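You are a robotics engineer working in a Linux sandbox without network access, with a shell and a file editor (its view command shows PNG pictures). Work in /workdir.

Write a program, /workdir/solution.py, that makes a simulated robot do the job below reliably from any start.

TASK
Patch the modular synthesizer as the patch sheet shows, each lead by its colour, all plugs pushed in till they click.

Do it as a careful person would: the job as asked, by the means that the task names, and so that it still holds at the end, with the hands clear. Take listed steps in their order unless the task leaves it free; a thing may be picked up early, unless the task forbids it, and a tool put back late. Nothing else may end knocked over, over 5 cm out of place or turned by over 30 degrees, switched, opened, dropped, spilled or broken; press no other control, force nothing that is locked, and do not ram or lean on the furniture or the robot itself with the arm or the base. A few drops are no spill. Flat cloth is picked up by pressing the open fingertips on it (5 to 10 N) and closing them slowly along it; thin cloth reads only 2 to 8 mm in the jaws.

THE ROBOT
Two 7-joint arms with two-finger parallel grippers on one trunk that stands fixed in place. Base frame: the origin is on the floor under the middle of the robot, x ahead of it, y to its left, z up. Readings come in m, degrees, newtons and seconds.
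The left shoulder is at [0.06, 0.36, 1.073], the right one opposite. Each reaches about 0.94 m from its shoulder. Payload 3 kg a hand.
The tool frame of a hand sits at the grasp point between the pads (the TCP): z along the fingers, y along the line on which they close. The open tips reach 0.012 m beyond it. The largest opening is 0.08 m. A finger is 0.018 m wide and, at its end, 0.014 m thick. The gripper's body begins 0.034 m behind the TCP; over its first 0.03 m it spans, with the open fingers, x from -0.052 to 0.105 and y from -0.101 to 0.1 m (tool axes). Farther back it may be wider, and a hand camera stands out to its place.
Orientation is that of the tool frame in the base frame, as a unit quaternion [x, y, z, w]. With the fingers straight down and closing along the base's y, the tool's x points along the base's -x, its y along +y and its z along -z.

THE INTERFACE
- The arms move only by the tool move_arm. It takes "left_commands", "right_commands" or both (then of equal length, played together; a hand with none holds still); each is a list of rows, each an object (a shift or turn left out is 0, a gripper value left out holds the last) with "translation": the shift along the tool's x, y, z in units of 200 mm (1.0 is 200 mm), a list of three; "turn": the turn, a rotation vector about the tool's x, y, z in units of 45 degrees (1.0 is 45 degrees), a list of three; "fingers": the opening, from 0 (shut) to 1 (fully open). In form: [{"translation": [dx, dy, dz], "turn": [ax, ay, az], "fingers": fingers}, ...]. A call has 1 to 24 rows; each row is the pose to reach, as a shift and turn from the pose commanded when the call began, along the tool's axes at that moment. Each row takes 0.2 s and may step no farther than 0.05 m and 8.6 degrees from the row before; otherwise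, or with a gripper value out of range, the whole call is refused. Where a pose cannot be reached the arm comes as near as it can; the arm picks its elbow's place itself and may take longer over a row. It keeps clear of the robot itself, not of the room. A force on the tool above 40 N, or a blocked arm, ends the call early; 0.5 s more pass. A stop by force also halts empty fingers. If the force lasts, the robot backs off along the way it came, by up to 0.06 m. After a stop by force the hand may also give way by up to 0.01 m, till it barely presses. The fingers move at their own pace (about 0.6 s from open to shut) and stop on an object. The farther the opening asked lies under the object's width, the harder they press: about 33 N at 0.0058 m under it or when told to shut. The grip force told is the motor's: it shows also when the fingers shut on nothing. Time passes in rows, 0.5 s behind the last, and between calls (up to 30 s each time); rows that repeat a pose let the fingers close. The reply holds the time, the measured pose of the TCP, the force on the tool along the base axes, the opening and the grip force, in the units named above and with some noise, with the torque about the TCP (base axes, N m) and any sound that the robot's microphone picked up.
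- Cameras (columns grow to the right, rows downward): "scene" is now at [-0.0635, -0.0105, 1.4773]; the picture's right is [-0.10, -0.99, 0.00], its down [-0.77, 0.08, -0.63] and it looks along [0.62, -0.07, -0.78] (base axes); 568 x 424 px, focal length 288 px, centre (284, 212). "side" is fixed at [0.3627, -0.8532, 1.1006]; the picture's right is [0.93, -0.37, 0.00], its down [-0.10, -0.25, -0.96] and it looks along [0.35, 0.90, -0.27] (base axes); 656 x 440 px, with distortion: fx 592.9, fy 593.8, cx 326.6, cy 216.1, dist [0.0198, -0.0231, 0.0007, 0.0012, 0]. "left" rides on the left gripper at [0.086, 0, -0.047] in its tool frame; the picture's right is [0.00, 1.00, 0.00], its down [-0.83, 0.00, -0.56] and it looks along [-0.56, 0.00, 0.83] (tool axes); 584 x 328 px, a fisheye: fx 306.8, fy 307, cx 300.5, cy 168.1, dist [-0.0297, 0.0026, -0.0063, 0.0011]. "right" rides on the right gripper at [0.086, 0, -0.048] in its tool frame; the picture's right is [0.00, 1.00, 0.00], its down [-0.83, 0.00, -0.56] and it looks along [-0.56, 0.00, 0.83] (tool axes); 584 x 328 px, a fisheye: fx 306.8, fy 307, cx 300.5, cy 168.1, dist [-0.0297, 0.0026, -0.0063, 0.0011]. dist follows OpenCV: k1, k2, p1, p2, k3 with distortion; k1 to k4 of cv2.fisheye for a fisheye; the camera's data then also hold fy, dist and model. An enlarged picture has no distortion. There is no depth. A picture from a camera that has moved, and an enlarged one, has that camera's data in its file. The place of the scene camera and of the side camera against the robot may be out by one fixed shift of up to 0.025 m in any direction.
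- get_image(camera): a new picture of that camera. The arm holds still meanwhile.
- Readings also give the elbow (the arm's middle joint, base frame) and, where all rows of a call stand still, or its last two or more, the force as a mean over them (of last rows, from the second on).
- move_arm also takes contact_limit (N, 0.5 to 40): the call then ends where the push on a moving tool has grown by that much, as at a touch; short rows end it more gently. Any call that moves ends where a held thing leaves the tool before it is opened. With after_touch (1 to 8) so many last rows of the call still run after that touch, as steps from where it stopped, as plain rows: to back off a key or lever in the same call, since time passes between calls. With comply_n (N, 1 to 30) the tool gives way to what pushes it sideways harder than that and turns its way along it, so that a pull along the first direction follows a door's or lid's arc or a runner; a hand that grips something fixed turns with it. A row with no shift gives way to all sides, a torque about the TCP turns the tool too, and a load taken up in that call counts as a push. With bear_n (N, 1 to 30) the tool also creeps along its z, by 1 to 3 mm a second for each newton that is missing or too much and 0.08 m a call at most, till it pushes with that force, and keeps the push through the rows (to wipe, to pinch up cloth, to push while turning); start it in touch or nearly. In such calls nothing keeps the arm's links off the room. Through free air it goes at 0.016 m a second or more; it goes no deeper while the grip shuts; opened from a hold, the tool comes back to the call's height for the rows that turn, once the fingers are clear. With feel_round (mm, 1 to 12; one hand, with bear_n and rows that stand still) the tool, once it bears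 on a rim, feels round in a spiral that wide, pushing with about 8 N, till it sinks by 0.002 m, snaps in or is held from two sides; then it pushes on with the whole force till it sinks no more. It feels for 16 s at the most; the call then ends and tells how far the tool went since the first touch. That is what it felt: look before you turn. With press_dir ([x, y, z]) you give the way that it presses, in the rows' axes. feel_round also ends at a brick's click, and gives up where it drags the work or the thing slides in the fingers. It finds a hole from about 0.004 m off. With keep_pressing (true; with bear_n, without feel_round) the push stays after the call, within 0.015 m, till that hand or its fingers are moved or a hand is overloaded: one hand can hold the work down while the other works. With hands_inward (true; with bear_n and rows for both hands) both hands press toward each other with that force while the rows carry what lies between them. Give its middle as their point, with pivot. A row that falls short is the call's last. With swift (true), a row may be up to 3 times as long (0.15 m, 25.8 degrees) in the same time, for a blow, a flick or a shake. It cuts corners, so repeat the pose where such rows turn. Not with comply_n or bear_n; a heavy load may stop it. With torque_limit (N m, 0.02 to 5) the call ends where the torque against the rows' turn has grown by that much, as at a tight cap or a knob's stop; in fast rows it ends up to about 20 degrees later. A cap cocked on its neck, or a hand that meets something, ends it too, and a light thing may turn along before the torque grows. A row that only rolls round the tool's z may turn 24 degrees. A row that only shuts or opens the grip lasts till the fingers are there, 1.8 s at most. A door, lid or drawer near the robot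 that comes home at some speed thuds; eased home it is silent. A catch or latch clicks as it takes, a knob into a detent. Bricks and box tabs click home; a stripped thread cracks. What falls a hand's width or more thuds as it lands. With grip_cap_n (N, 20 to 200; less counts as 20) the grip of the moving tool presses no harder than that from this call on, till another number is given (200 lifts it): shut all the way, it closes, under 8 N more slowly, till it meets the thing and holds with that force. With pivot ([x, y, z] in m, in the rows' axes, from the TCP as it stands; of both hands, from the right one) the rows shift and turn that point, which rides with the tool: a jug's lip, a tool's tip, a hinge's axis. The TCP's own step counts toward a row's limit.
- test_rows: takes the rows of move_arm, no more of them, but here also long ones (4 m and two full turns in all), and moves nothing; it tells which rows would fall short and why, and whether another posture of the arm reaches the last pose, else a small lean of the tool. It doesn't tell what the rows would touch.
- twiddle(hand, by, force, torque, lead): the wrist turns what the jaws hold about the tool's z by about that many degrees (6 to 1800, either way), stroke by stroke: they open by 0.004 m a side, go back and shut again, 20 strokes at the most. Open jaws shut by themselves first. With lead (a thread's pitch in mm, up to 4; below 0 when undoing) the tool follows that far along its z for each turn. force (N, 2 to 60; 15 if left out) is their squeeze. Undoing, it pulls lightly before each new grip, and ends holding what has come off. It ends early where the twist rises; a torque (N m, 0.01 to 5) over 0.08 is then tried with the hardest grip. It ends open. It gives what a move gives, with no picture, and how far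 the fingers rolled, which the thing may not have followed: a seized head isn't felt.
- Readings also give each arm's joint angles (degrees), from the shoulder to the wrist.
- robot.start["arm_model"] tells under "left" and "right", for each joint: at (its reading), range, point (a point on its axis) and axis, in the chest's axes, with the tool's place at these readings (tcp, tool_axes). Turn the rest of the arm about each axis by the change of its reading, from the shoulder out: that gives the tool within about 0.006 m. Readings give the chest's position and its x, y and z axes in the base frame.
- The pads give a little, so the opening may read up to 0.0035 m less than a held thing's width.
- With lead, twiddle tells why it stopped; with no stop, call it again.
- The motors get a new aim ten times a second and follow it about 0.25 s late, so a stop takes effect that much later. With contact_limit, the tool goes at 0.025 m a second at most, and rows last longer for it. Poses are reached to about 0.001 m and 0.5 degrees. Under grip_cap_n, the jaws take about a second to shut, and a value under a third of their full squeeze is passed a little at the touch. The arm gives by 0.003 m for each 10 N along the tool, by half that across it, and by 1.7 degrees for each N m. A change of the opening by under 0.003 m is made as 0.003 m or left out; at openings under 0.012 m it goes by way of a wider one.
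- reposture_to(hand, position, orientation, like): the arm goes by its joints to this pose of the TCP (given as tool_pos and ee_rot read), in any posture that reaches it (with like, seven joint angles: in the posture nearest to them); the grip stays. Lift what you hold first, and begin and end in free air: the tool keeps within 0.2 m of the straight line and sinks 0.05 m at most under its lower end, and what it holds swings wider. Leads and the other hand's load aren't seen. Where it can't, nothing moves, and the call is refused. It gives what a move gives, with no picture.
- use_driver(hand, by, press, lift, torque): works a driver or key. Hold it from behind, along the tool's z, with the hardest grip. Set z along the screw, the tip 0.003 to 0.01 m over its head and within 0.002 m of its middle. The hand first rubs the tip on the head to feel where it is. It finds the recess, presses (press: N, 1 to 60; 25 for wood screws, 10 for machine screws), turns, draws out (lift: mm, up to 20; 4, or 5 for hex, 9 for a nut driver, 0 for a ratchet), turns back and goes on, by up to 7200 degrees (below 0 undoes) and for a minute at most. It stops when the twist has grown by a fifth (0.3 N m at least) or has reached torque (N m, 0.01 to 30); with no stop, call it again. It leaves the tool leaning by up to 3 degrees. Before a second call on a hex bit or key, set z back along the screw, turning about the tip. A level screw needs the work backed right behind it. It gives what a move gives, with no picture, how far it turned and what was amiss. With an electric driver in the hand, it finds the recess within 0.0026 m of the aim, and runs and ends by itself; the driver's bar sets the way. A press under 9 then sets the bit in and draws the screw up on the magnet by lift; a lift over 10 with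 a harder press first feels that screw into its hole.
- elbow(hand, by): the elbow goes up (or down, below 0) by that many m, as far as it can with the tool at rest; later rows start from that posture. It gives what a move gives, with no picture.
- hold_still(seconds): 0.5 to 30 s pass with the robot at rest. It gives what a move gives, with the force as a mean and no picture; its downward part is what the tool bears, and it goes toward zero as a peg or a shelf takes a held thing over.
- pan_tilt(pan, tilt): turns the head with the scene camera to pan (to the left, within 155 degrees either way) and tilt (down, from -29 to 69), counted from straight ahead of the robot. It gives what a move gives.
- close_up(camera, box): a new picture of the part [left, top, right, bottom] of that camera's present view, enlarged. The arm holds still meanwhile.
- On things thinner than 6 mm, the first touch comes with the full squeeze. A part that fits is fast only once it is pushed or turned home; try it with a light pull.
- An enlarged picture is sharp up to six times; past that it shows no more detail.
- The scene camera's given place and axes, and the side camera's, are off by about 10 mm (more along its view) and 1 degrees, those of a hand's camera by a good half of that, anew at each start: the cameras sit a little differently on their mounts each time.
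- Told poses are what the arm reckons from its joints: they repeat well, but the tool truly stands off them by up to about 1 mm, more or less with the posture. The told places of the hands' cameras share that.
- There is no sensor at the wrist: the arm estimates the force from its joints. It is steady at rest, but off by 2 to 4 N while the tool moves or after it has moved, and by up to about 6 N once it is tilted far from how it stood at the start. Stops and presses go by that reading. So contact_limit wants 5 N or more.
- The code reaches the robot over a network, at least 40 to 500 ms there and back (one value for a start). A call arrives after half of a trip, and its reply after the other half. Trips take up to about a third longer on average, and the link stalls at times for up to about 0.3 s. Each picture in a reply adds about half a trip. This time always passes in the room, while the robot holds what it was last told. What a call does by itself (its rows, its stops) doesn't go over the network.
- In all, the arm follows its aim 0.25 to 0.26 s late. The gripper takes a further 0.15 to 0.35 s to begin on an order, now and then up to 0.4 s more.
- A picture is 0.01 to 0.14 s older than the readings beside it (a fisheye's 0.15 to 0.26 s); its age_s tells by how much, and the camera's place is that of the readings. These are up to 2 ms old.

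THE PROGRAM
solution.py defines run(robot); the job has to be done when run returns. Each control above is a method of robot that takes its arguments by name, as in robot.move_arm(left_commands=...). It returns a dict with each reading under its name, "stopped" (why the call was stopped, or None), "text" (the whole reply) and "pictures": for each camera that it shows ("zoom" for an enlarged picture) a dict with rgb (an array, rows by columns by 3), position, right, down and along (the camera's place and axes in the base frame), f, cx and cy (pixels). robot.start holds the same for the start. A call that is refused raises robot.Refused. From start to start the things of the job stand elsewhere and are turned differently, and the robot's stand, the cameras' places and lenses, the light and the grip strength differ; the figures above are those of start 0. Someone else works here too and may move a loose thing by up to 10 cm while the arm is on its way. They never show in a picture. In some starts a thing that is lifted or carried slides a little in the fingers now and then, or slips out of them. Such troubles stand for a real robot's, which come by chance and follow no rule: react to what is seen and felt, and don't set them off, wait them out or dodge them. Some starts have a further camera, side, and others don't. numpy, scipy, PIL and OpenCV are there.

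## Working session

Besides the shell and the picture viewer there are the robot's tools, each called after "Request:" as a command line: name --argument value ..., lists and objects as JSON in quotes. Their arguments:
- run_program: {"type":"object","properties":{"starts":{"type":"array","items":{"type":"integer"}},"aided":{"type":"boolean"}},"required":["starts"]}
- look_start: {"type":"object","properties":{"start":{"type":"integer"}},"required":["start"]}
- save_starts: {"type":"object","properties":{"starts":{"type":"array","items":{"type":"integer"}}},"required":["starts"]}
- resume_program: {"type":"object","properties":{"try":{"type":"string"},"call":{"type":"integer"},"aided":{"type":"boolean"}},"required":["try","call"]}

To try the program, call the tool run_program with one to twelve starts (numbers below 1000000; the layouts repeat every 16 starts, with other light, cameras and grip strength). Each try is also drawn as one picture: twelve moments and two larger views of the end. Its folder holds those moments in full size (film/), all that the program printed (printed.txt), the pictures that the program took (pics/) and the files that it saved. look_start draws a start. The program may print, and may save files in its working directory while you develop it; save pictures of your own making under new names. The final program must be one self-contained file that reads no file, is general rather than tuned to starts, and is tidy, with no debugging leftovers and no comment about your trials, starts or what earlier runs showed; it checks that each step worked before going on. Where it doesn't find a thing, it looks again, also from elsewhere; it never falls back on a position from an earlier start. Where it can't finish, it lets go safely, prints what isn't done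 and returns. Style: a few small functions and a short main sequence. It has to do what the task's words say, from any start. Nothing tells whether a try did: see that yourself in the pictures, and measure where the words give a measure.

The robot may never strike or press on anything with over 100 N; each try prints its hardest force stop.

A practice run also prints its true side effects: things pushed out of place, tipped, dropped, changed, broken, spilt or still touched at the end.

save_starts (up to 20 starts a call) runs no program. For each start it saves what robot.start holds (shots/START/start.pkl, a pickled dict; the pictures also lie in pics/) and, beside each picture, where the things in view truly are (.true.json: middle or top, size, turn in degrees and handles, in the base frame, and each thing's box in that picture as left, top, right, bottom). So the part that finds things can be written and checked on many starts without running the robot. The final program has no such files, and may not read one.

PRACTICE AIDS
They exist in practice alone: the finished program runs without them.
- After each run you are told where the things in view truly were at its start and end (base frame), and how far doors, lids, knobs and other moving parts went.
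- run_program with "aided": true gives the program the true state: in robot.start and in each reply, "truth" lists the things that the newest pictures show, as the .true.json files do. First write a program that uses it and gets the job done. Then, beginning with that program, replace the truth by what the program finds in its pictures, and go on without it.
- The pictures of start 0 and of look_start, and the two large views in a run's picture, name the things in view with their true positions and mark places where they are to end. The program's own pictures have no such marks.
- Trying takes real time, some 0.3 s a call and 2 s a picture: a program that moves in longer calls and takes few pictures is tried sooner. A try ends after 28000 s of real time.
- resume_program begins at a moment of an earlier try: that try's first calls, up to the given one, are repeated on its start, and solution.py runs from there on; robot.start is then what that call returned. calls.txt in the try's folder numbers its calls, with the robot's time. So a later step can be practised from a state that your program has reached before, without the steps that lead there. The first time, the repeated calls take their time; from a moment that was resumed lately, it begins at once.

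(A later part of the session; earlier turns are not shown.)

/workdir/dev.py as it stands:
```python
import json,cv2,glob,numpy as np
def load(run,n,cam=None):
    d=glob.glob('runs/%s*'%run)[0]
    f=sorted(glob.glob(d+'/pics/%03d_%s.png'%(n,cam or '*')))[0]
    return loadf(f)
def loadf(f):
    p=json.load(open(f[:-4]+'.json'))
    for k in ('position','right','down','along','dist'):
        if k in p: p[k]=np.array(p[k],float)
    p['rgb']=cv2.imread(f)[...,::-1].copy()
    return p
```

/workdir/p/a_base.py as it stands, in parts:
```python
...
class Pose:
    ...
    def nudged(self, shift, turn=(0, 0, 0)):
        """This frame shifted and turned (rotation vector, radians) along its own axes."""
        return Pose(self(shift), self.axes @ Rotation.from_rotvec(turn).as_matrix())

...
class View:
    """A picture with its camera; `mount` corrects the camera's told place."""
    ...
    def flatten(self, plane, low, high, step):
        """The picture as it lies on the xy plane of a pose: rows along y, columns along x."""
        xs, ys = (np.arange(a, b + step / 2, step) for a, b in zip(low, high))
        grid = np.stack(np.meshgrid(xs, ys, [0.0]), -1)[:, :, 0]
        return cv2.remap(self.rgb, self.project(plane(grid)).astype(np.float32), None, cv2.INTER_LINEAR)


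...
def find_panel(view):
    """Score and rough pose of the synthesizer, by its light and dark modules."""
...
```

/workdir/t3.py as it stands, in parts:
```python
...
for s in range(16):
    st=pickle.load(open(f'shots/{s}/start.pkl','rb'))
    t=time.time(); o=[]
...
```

View /workdir/v/m.png

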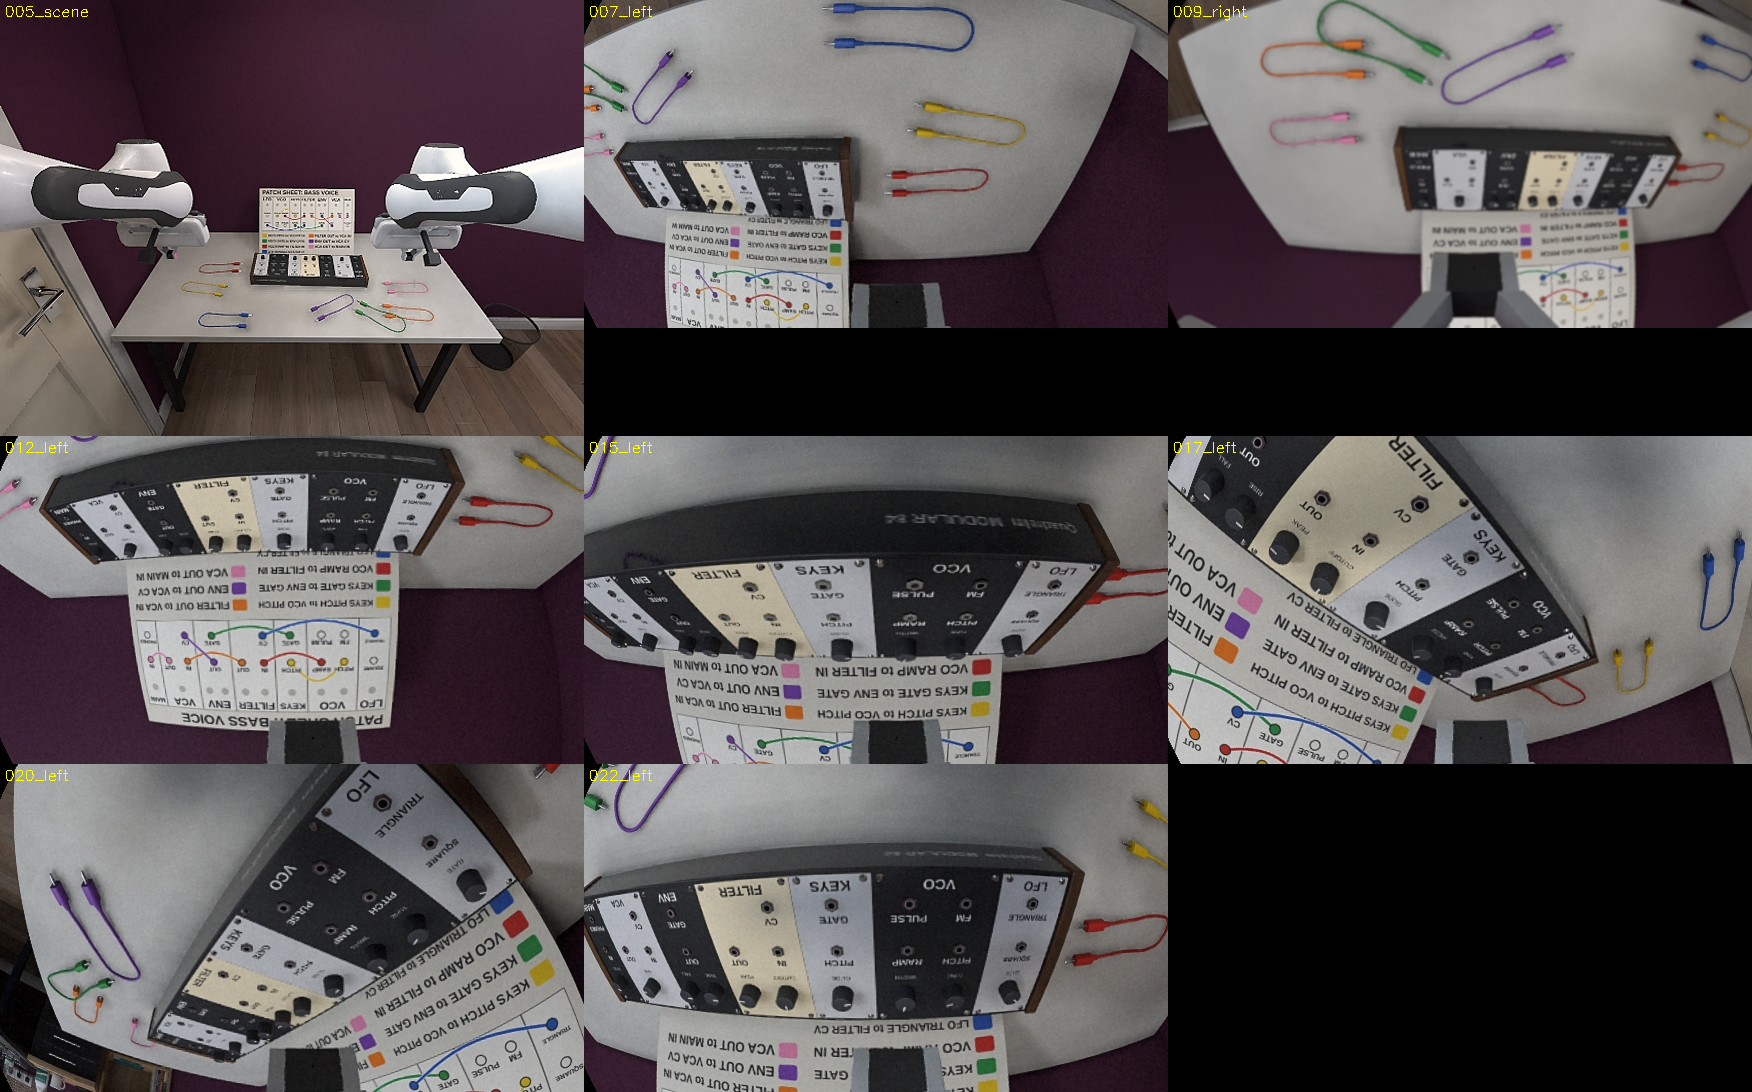

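```bash
cd /workdir && cat > dv.py <<'EOF'
import glob,json,time,pickle,sys
exec(open('p/a_base.py').read())
from dev import loadf
np.set_printoptions(precision=4,suppress=True,linewidth=200)
def pics(run,cam): return [loadf(f) for f in sorted(glob.glob('runs/%s/pics/*_%s.png'%(run,cam)))]
def save(rows,f='v/a.png'):
    if isinstance(rows,list):
        rows=[np.hstack([np.pad(a,((0,max(b.shape[0] for b in r)-a.shape[0]),(0,0),(0,0))) for a in r]) if isinstance(r,list) else r for r in rows]
        w=max(r.shape[1] for r in rows); rows=np.vstack([np.pad(r,((0,0),(0,w-r.shape[1]),(0,0))) for r in rows])
    cv2.imwrite(f,np.ascontiguousarray(rows[...,::-1]))
EOF
cat > t4.py <<'EOF'
from dv import *
rows=[]
for run,cam in (('010_start4','left'),('010_start4','right'),('010_start12','right')):
    ps=pics(run,cam); sc,P=find_panel(View(ps[1]))
    for p in ps[3:7]:
        lo=-0.03 if cam=='left' else 0.15
        rows.append(View(p).flatten(P,[lo,-0.052],[lo+0.26,0.018],0.0003)[::-1])
save([rows[i:i+2] for i in range(0,12,2)])
EOF
python3 t4.py
```

```text
(no output)
```

View /workdir/v/a.png

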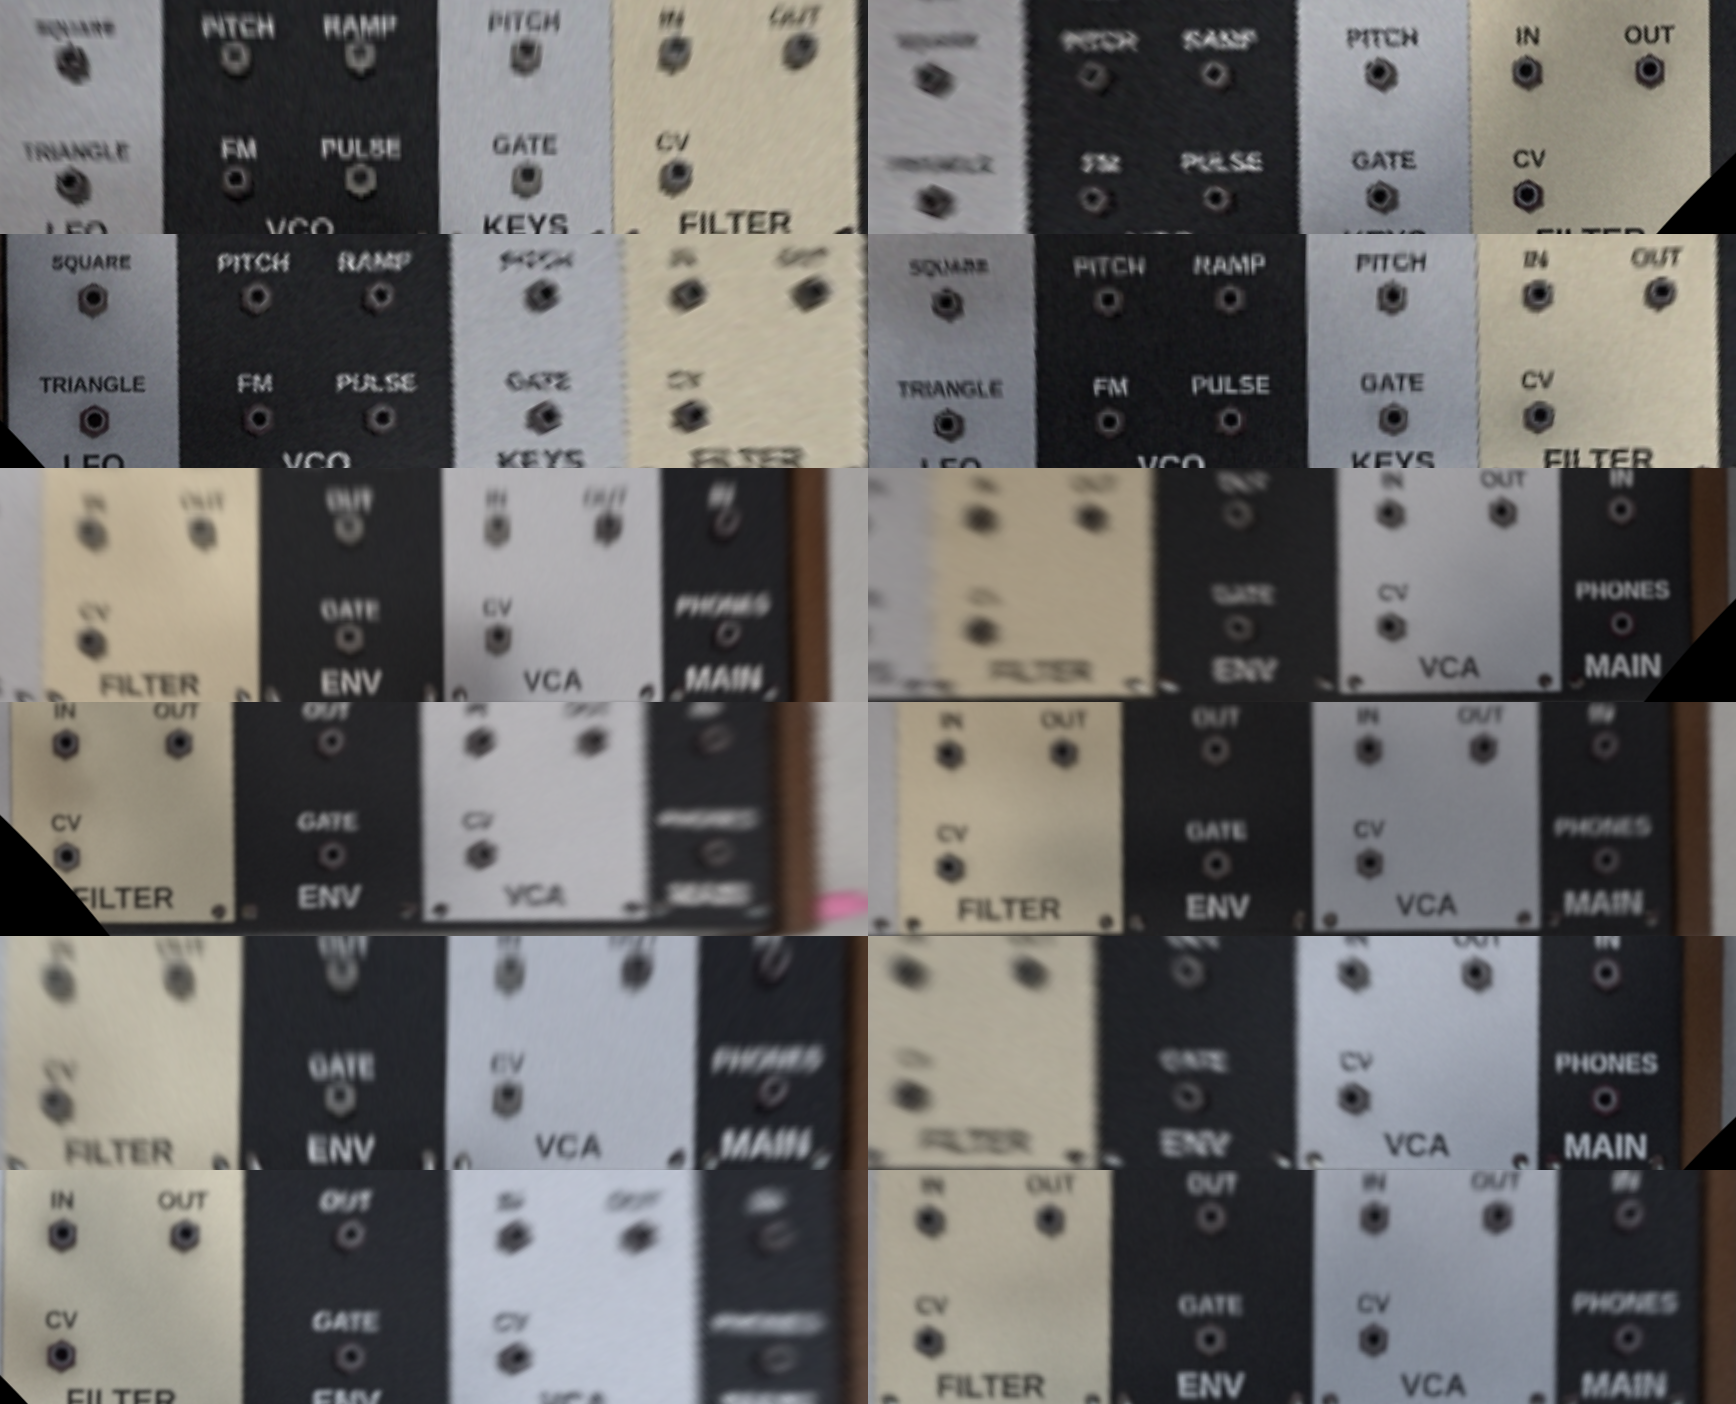

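```bash
cd /workdir && cat > t4.py <<'EOF'
from dv import *
z=[pics(r,'zoom')[1]['rgb'][100:480] for r in('010_start4','010_start12','010_start2','010_start5','010_start9','010_start0')]
save([z[:3],z[3:]])
p=pics('010_start4','zoom')[1]; print({k:v for k,v in p.items() if k!='rgb'})
EOF
python3 t4.py
```

```text
{'position': array([ 0.6562, -0.1707,  0.9604]), 'right': array([ 0.0329,  0.9995, -0.0009]), 'down': array([ 0.8258, -0.0267,  0.5634]), 'along': array([ 0.5631, -0.0192, -0.8262]), 'f': 486.3, 'cx': 295.5, 'cy': 299.2, 'age_s': 0.24}
```

View /workdir/v/a.png

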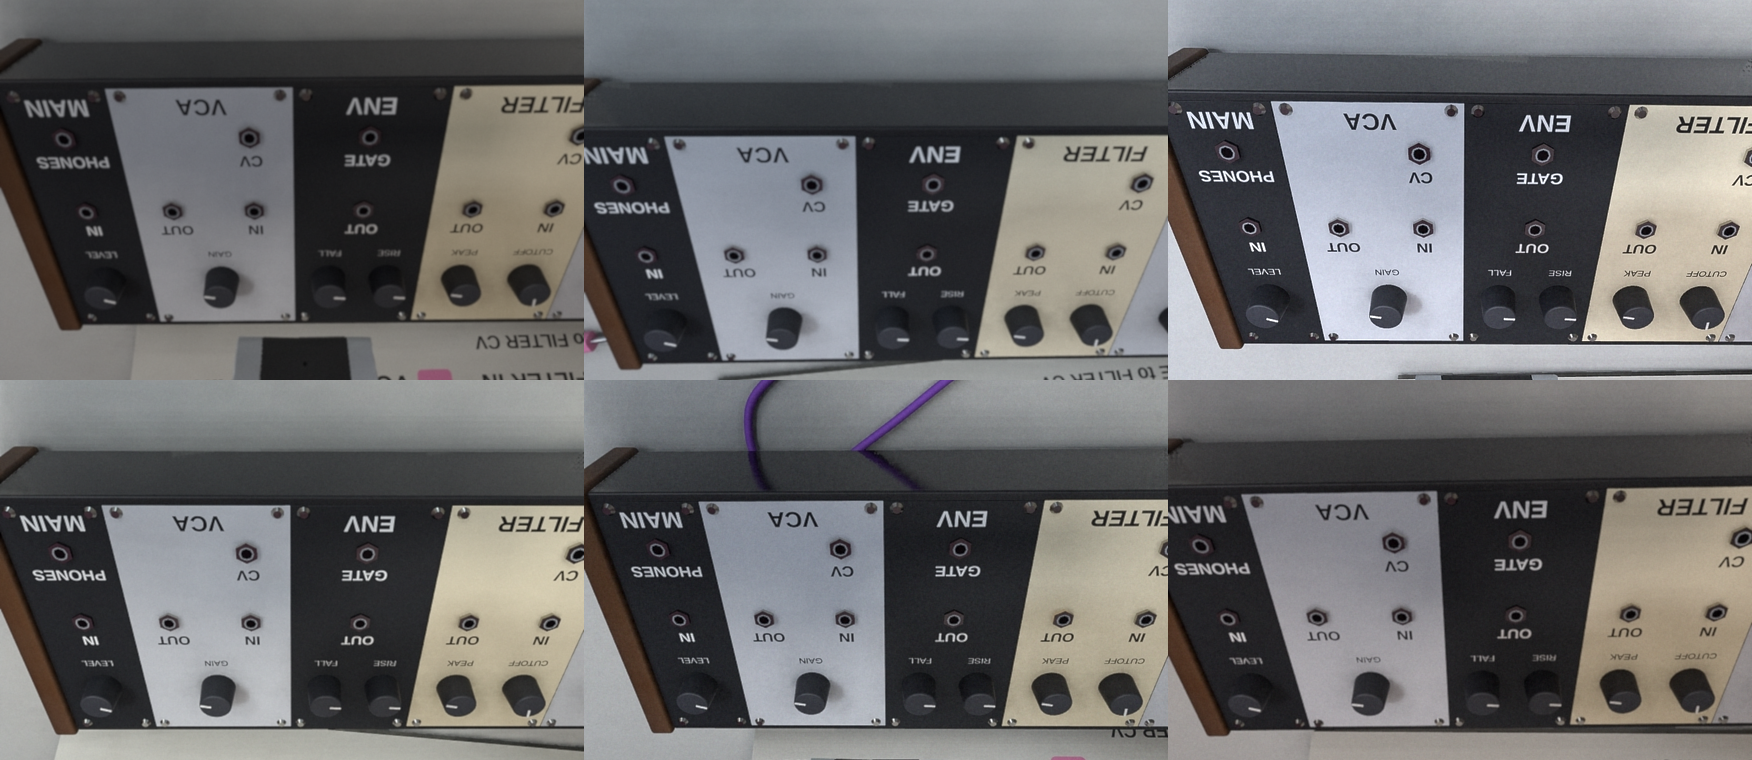

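```bash
cd /workdir && cat > t5.py <<'EOF'
from dv import *
H=np.zeros((256,360)); 
import collections
per=collections.defaultdict(list)
for s in range(16):
    st=pickle.load(open(f'shots/{s}/start.pkl','rb'))
    for c in('left','right'):
        v=View(st['pictures'][c]); sc,P=find_panel(v)
        T=P.nudged([0,0,-0.05])
        im=v.flatten(T,[-0.4,-0.27],[0.75,0.12],0.001)
        xs=np.arange(im.shape[1])*0.001-0.4; ys=np.arange(im.shape[0])*0.001-0.27
        keep=~(((xs>-0.1)&(xs<0.48))[None]&(ys>-0.07)[:,None])
        hsv=cv2.cvtColor(im.astype(np.float32)/255,cv2.COLOR_RGB2HSV)
        m=keep&(hsv[...,1]>0.25)&(hsv[...,2]>0.12)
        m=cv2.erode(m.astype(np.uint8),np.ones((5,5),np.uint8))
        n,lab,stt,_=cv2.connectedComponentsWithStats(m)
        tab=np.median(im[keep&(hsv[...,1]<0.2)&(hsv[...,2]>0.3)],0)
        out=[]
        for i in range(1,n):
            if 40<stt[i,4]<500:
                q=np.median(im[lab==i],0); h=cv2.cvtColor((q/255).astype(np.float32)[None,None],cv2.COLOR_RGB2HSV)[0,0]
                w=q/tab*0.5; h2=cv2.cvtColor(w.astype(np.float32)[None,None],cv2.COLOR_RGB2HSV)[0,0]
                per['all'].append([*h,*h2])
        per['tab'].append(tab)
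A=np.array(per['all']); print(np.array(per['tab']).astype(int).tolist())
img=np.zeros((800,1440,3),np.uint8)+30
for a in A:
    col=cv2.cvtColor(np.float32(a[:3])[None,None],cv2.COLOR_HSV2RGB)[0,0]*255
    cv2.circle(img,(int((a[0]+20)%360*4),int(400-a[1]*390)),3,col.tolist(),-1)
    cv2.circle(img,(int((a[3]+20)%360*4),int(800-a[4]*390)),3,col.tolist(),-1)
for h in range(-20,340,20): cv2.putText(img,str(h%360),((h+20)*4,398),0,0.4,(255,255,255)); cv2.line(img,((h+20)*4,0),((h+20)*4,800),(60,60,60))
save(img)
EOF
python3 t5.py
```

```text
[[179, 172, 171], [215, 208, 207], [164, 156, 151], [174, 173, 173], [175, 185, 197], [211, 212, 218], [123, 119, 112], [153, 150, 138], [142, 141, 140], [159, 156, 155], [189, 179, 171], [203, 205, 204], [109, 107, 103], [144, 145, 143], [159, 163, 162], [170, 174, 174], [141, 147, 152], [164, 173, 185], [136, 136, 136], [166, 169, 172], [165, 158, 152], [175, 167, 162], [157, 157, 151], [179, 179, 178], [165, 175, 184], [149, 153, 158], [144, 144, 141], [191, 189, 187], [119, 119, 118], [158, 155, 150], [136, 136, 135], [159, 162, 165]]
```

View /workdir/v/a.png

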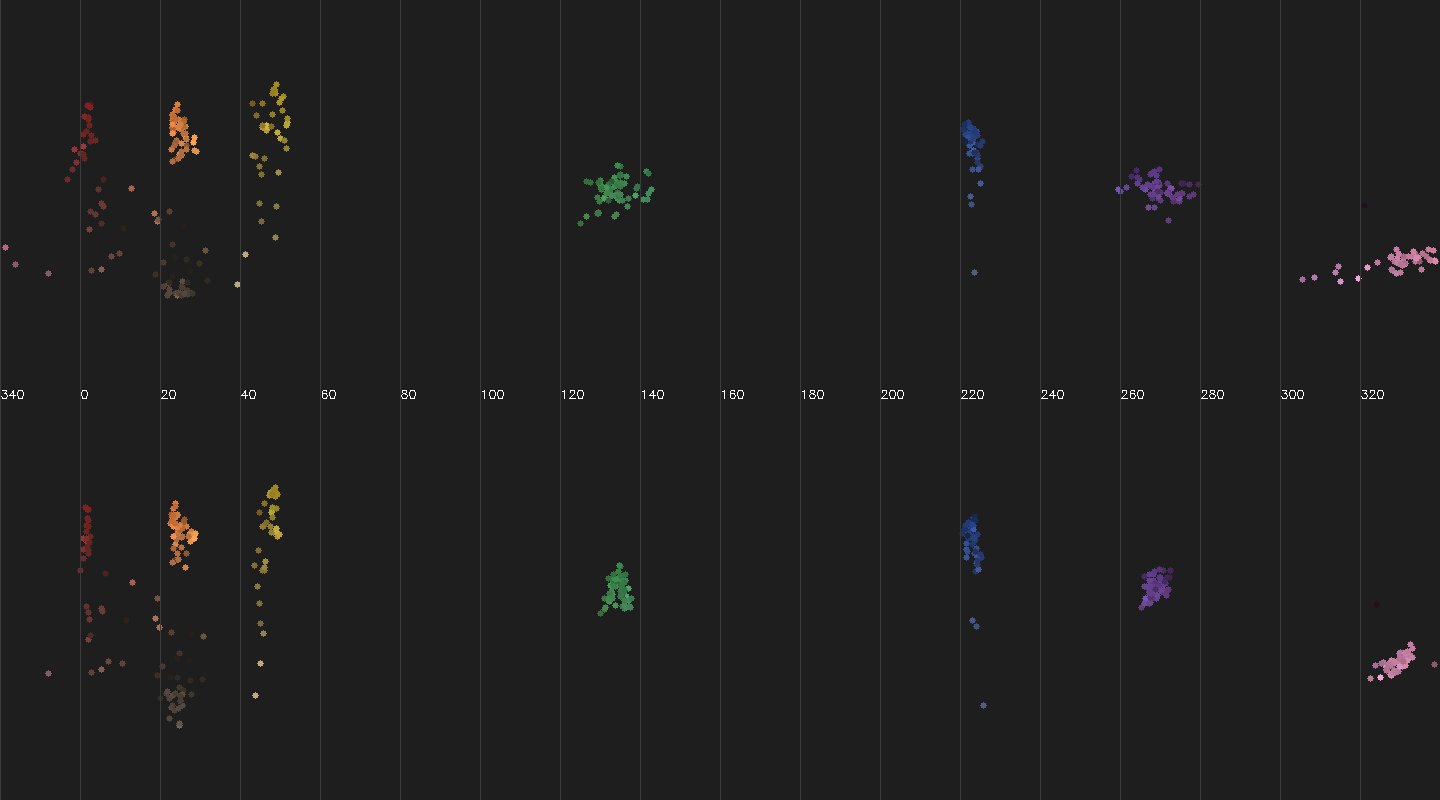

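```bash
cd /workdir && cat > t4.py <<'EOF'
from dv import *
z=[loadf('runs/008_start0/pics/%03d_zoom.png'%n)['rgb'] for n in(18,20,35)]
z=[(255*(a/255.)**0.7).astype(np.uint8) for a in z]
save([z])
EOF
python3 t4.py
```

```text
(no output)
```

View /workdir/v/a.png

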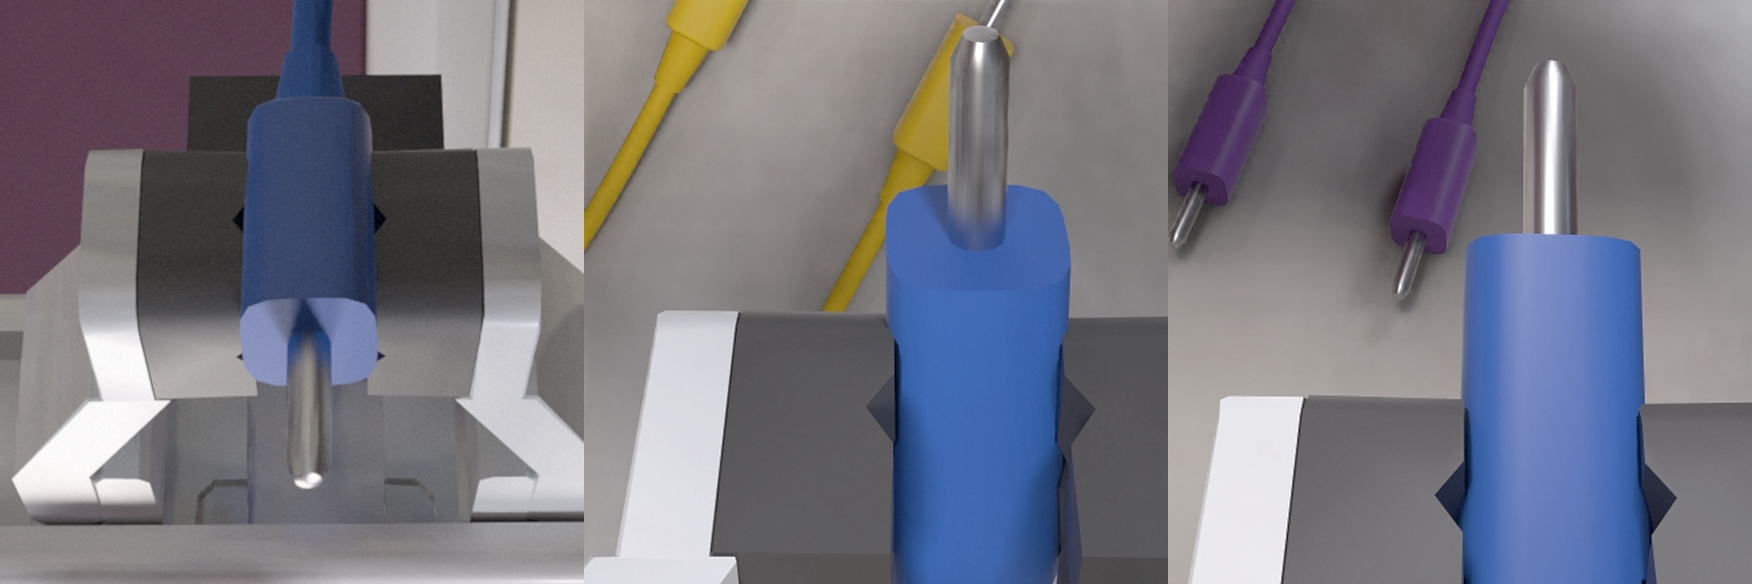

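```bash
cd /workdir && cat > t6.py <<'EOF'
from dv import *
rows=[]
for run in ('010_start0','010_start12','010_start2'):
    r=[]
    for cam in('left','right'):
        ps=pics(run,cam); sc,P=find_panel(View(ps[1]))
        S=P.nudged([0,0.125,-0.054],[np.radians(60),0,0])
        r.append(View(ps[2]).flatten(S,[-0.12,0],[0.48,0.33],0.00075)[::-1])
    rows.append(r)
save(rows)
EOF
python3 t6.py
```

```text
(no output)
```

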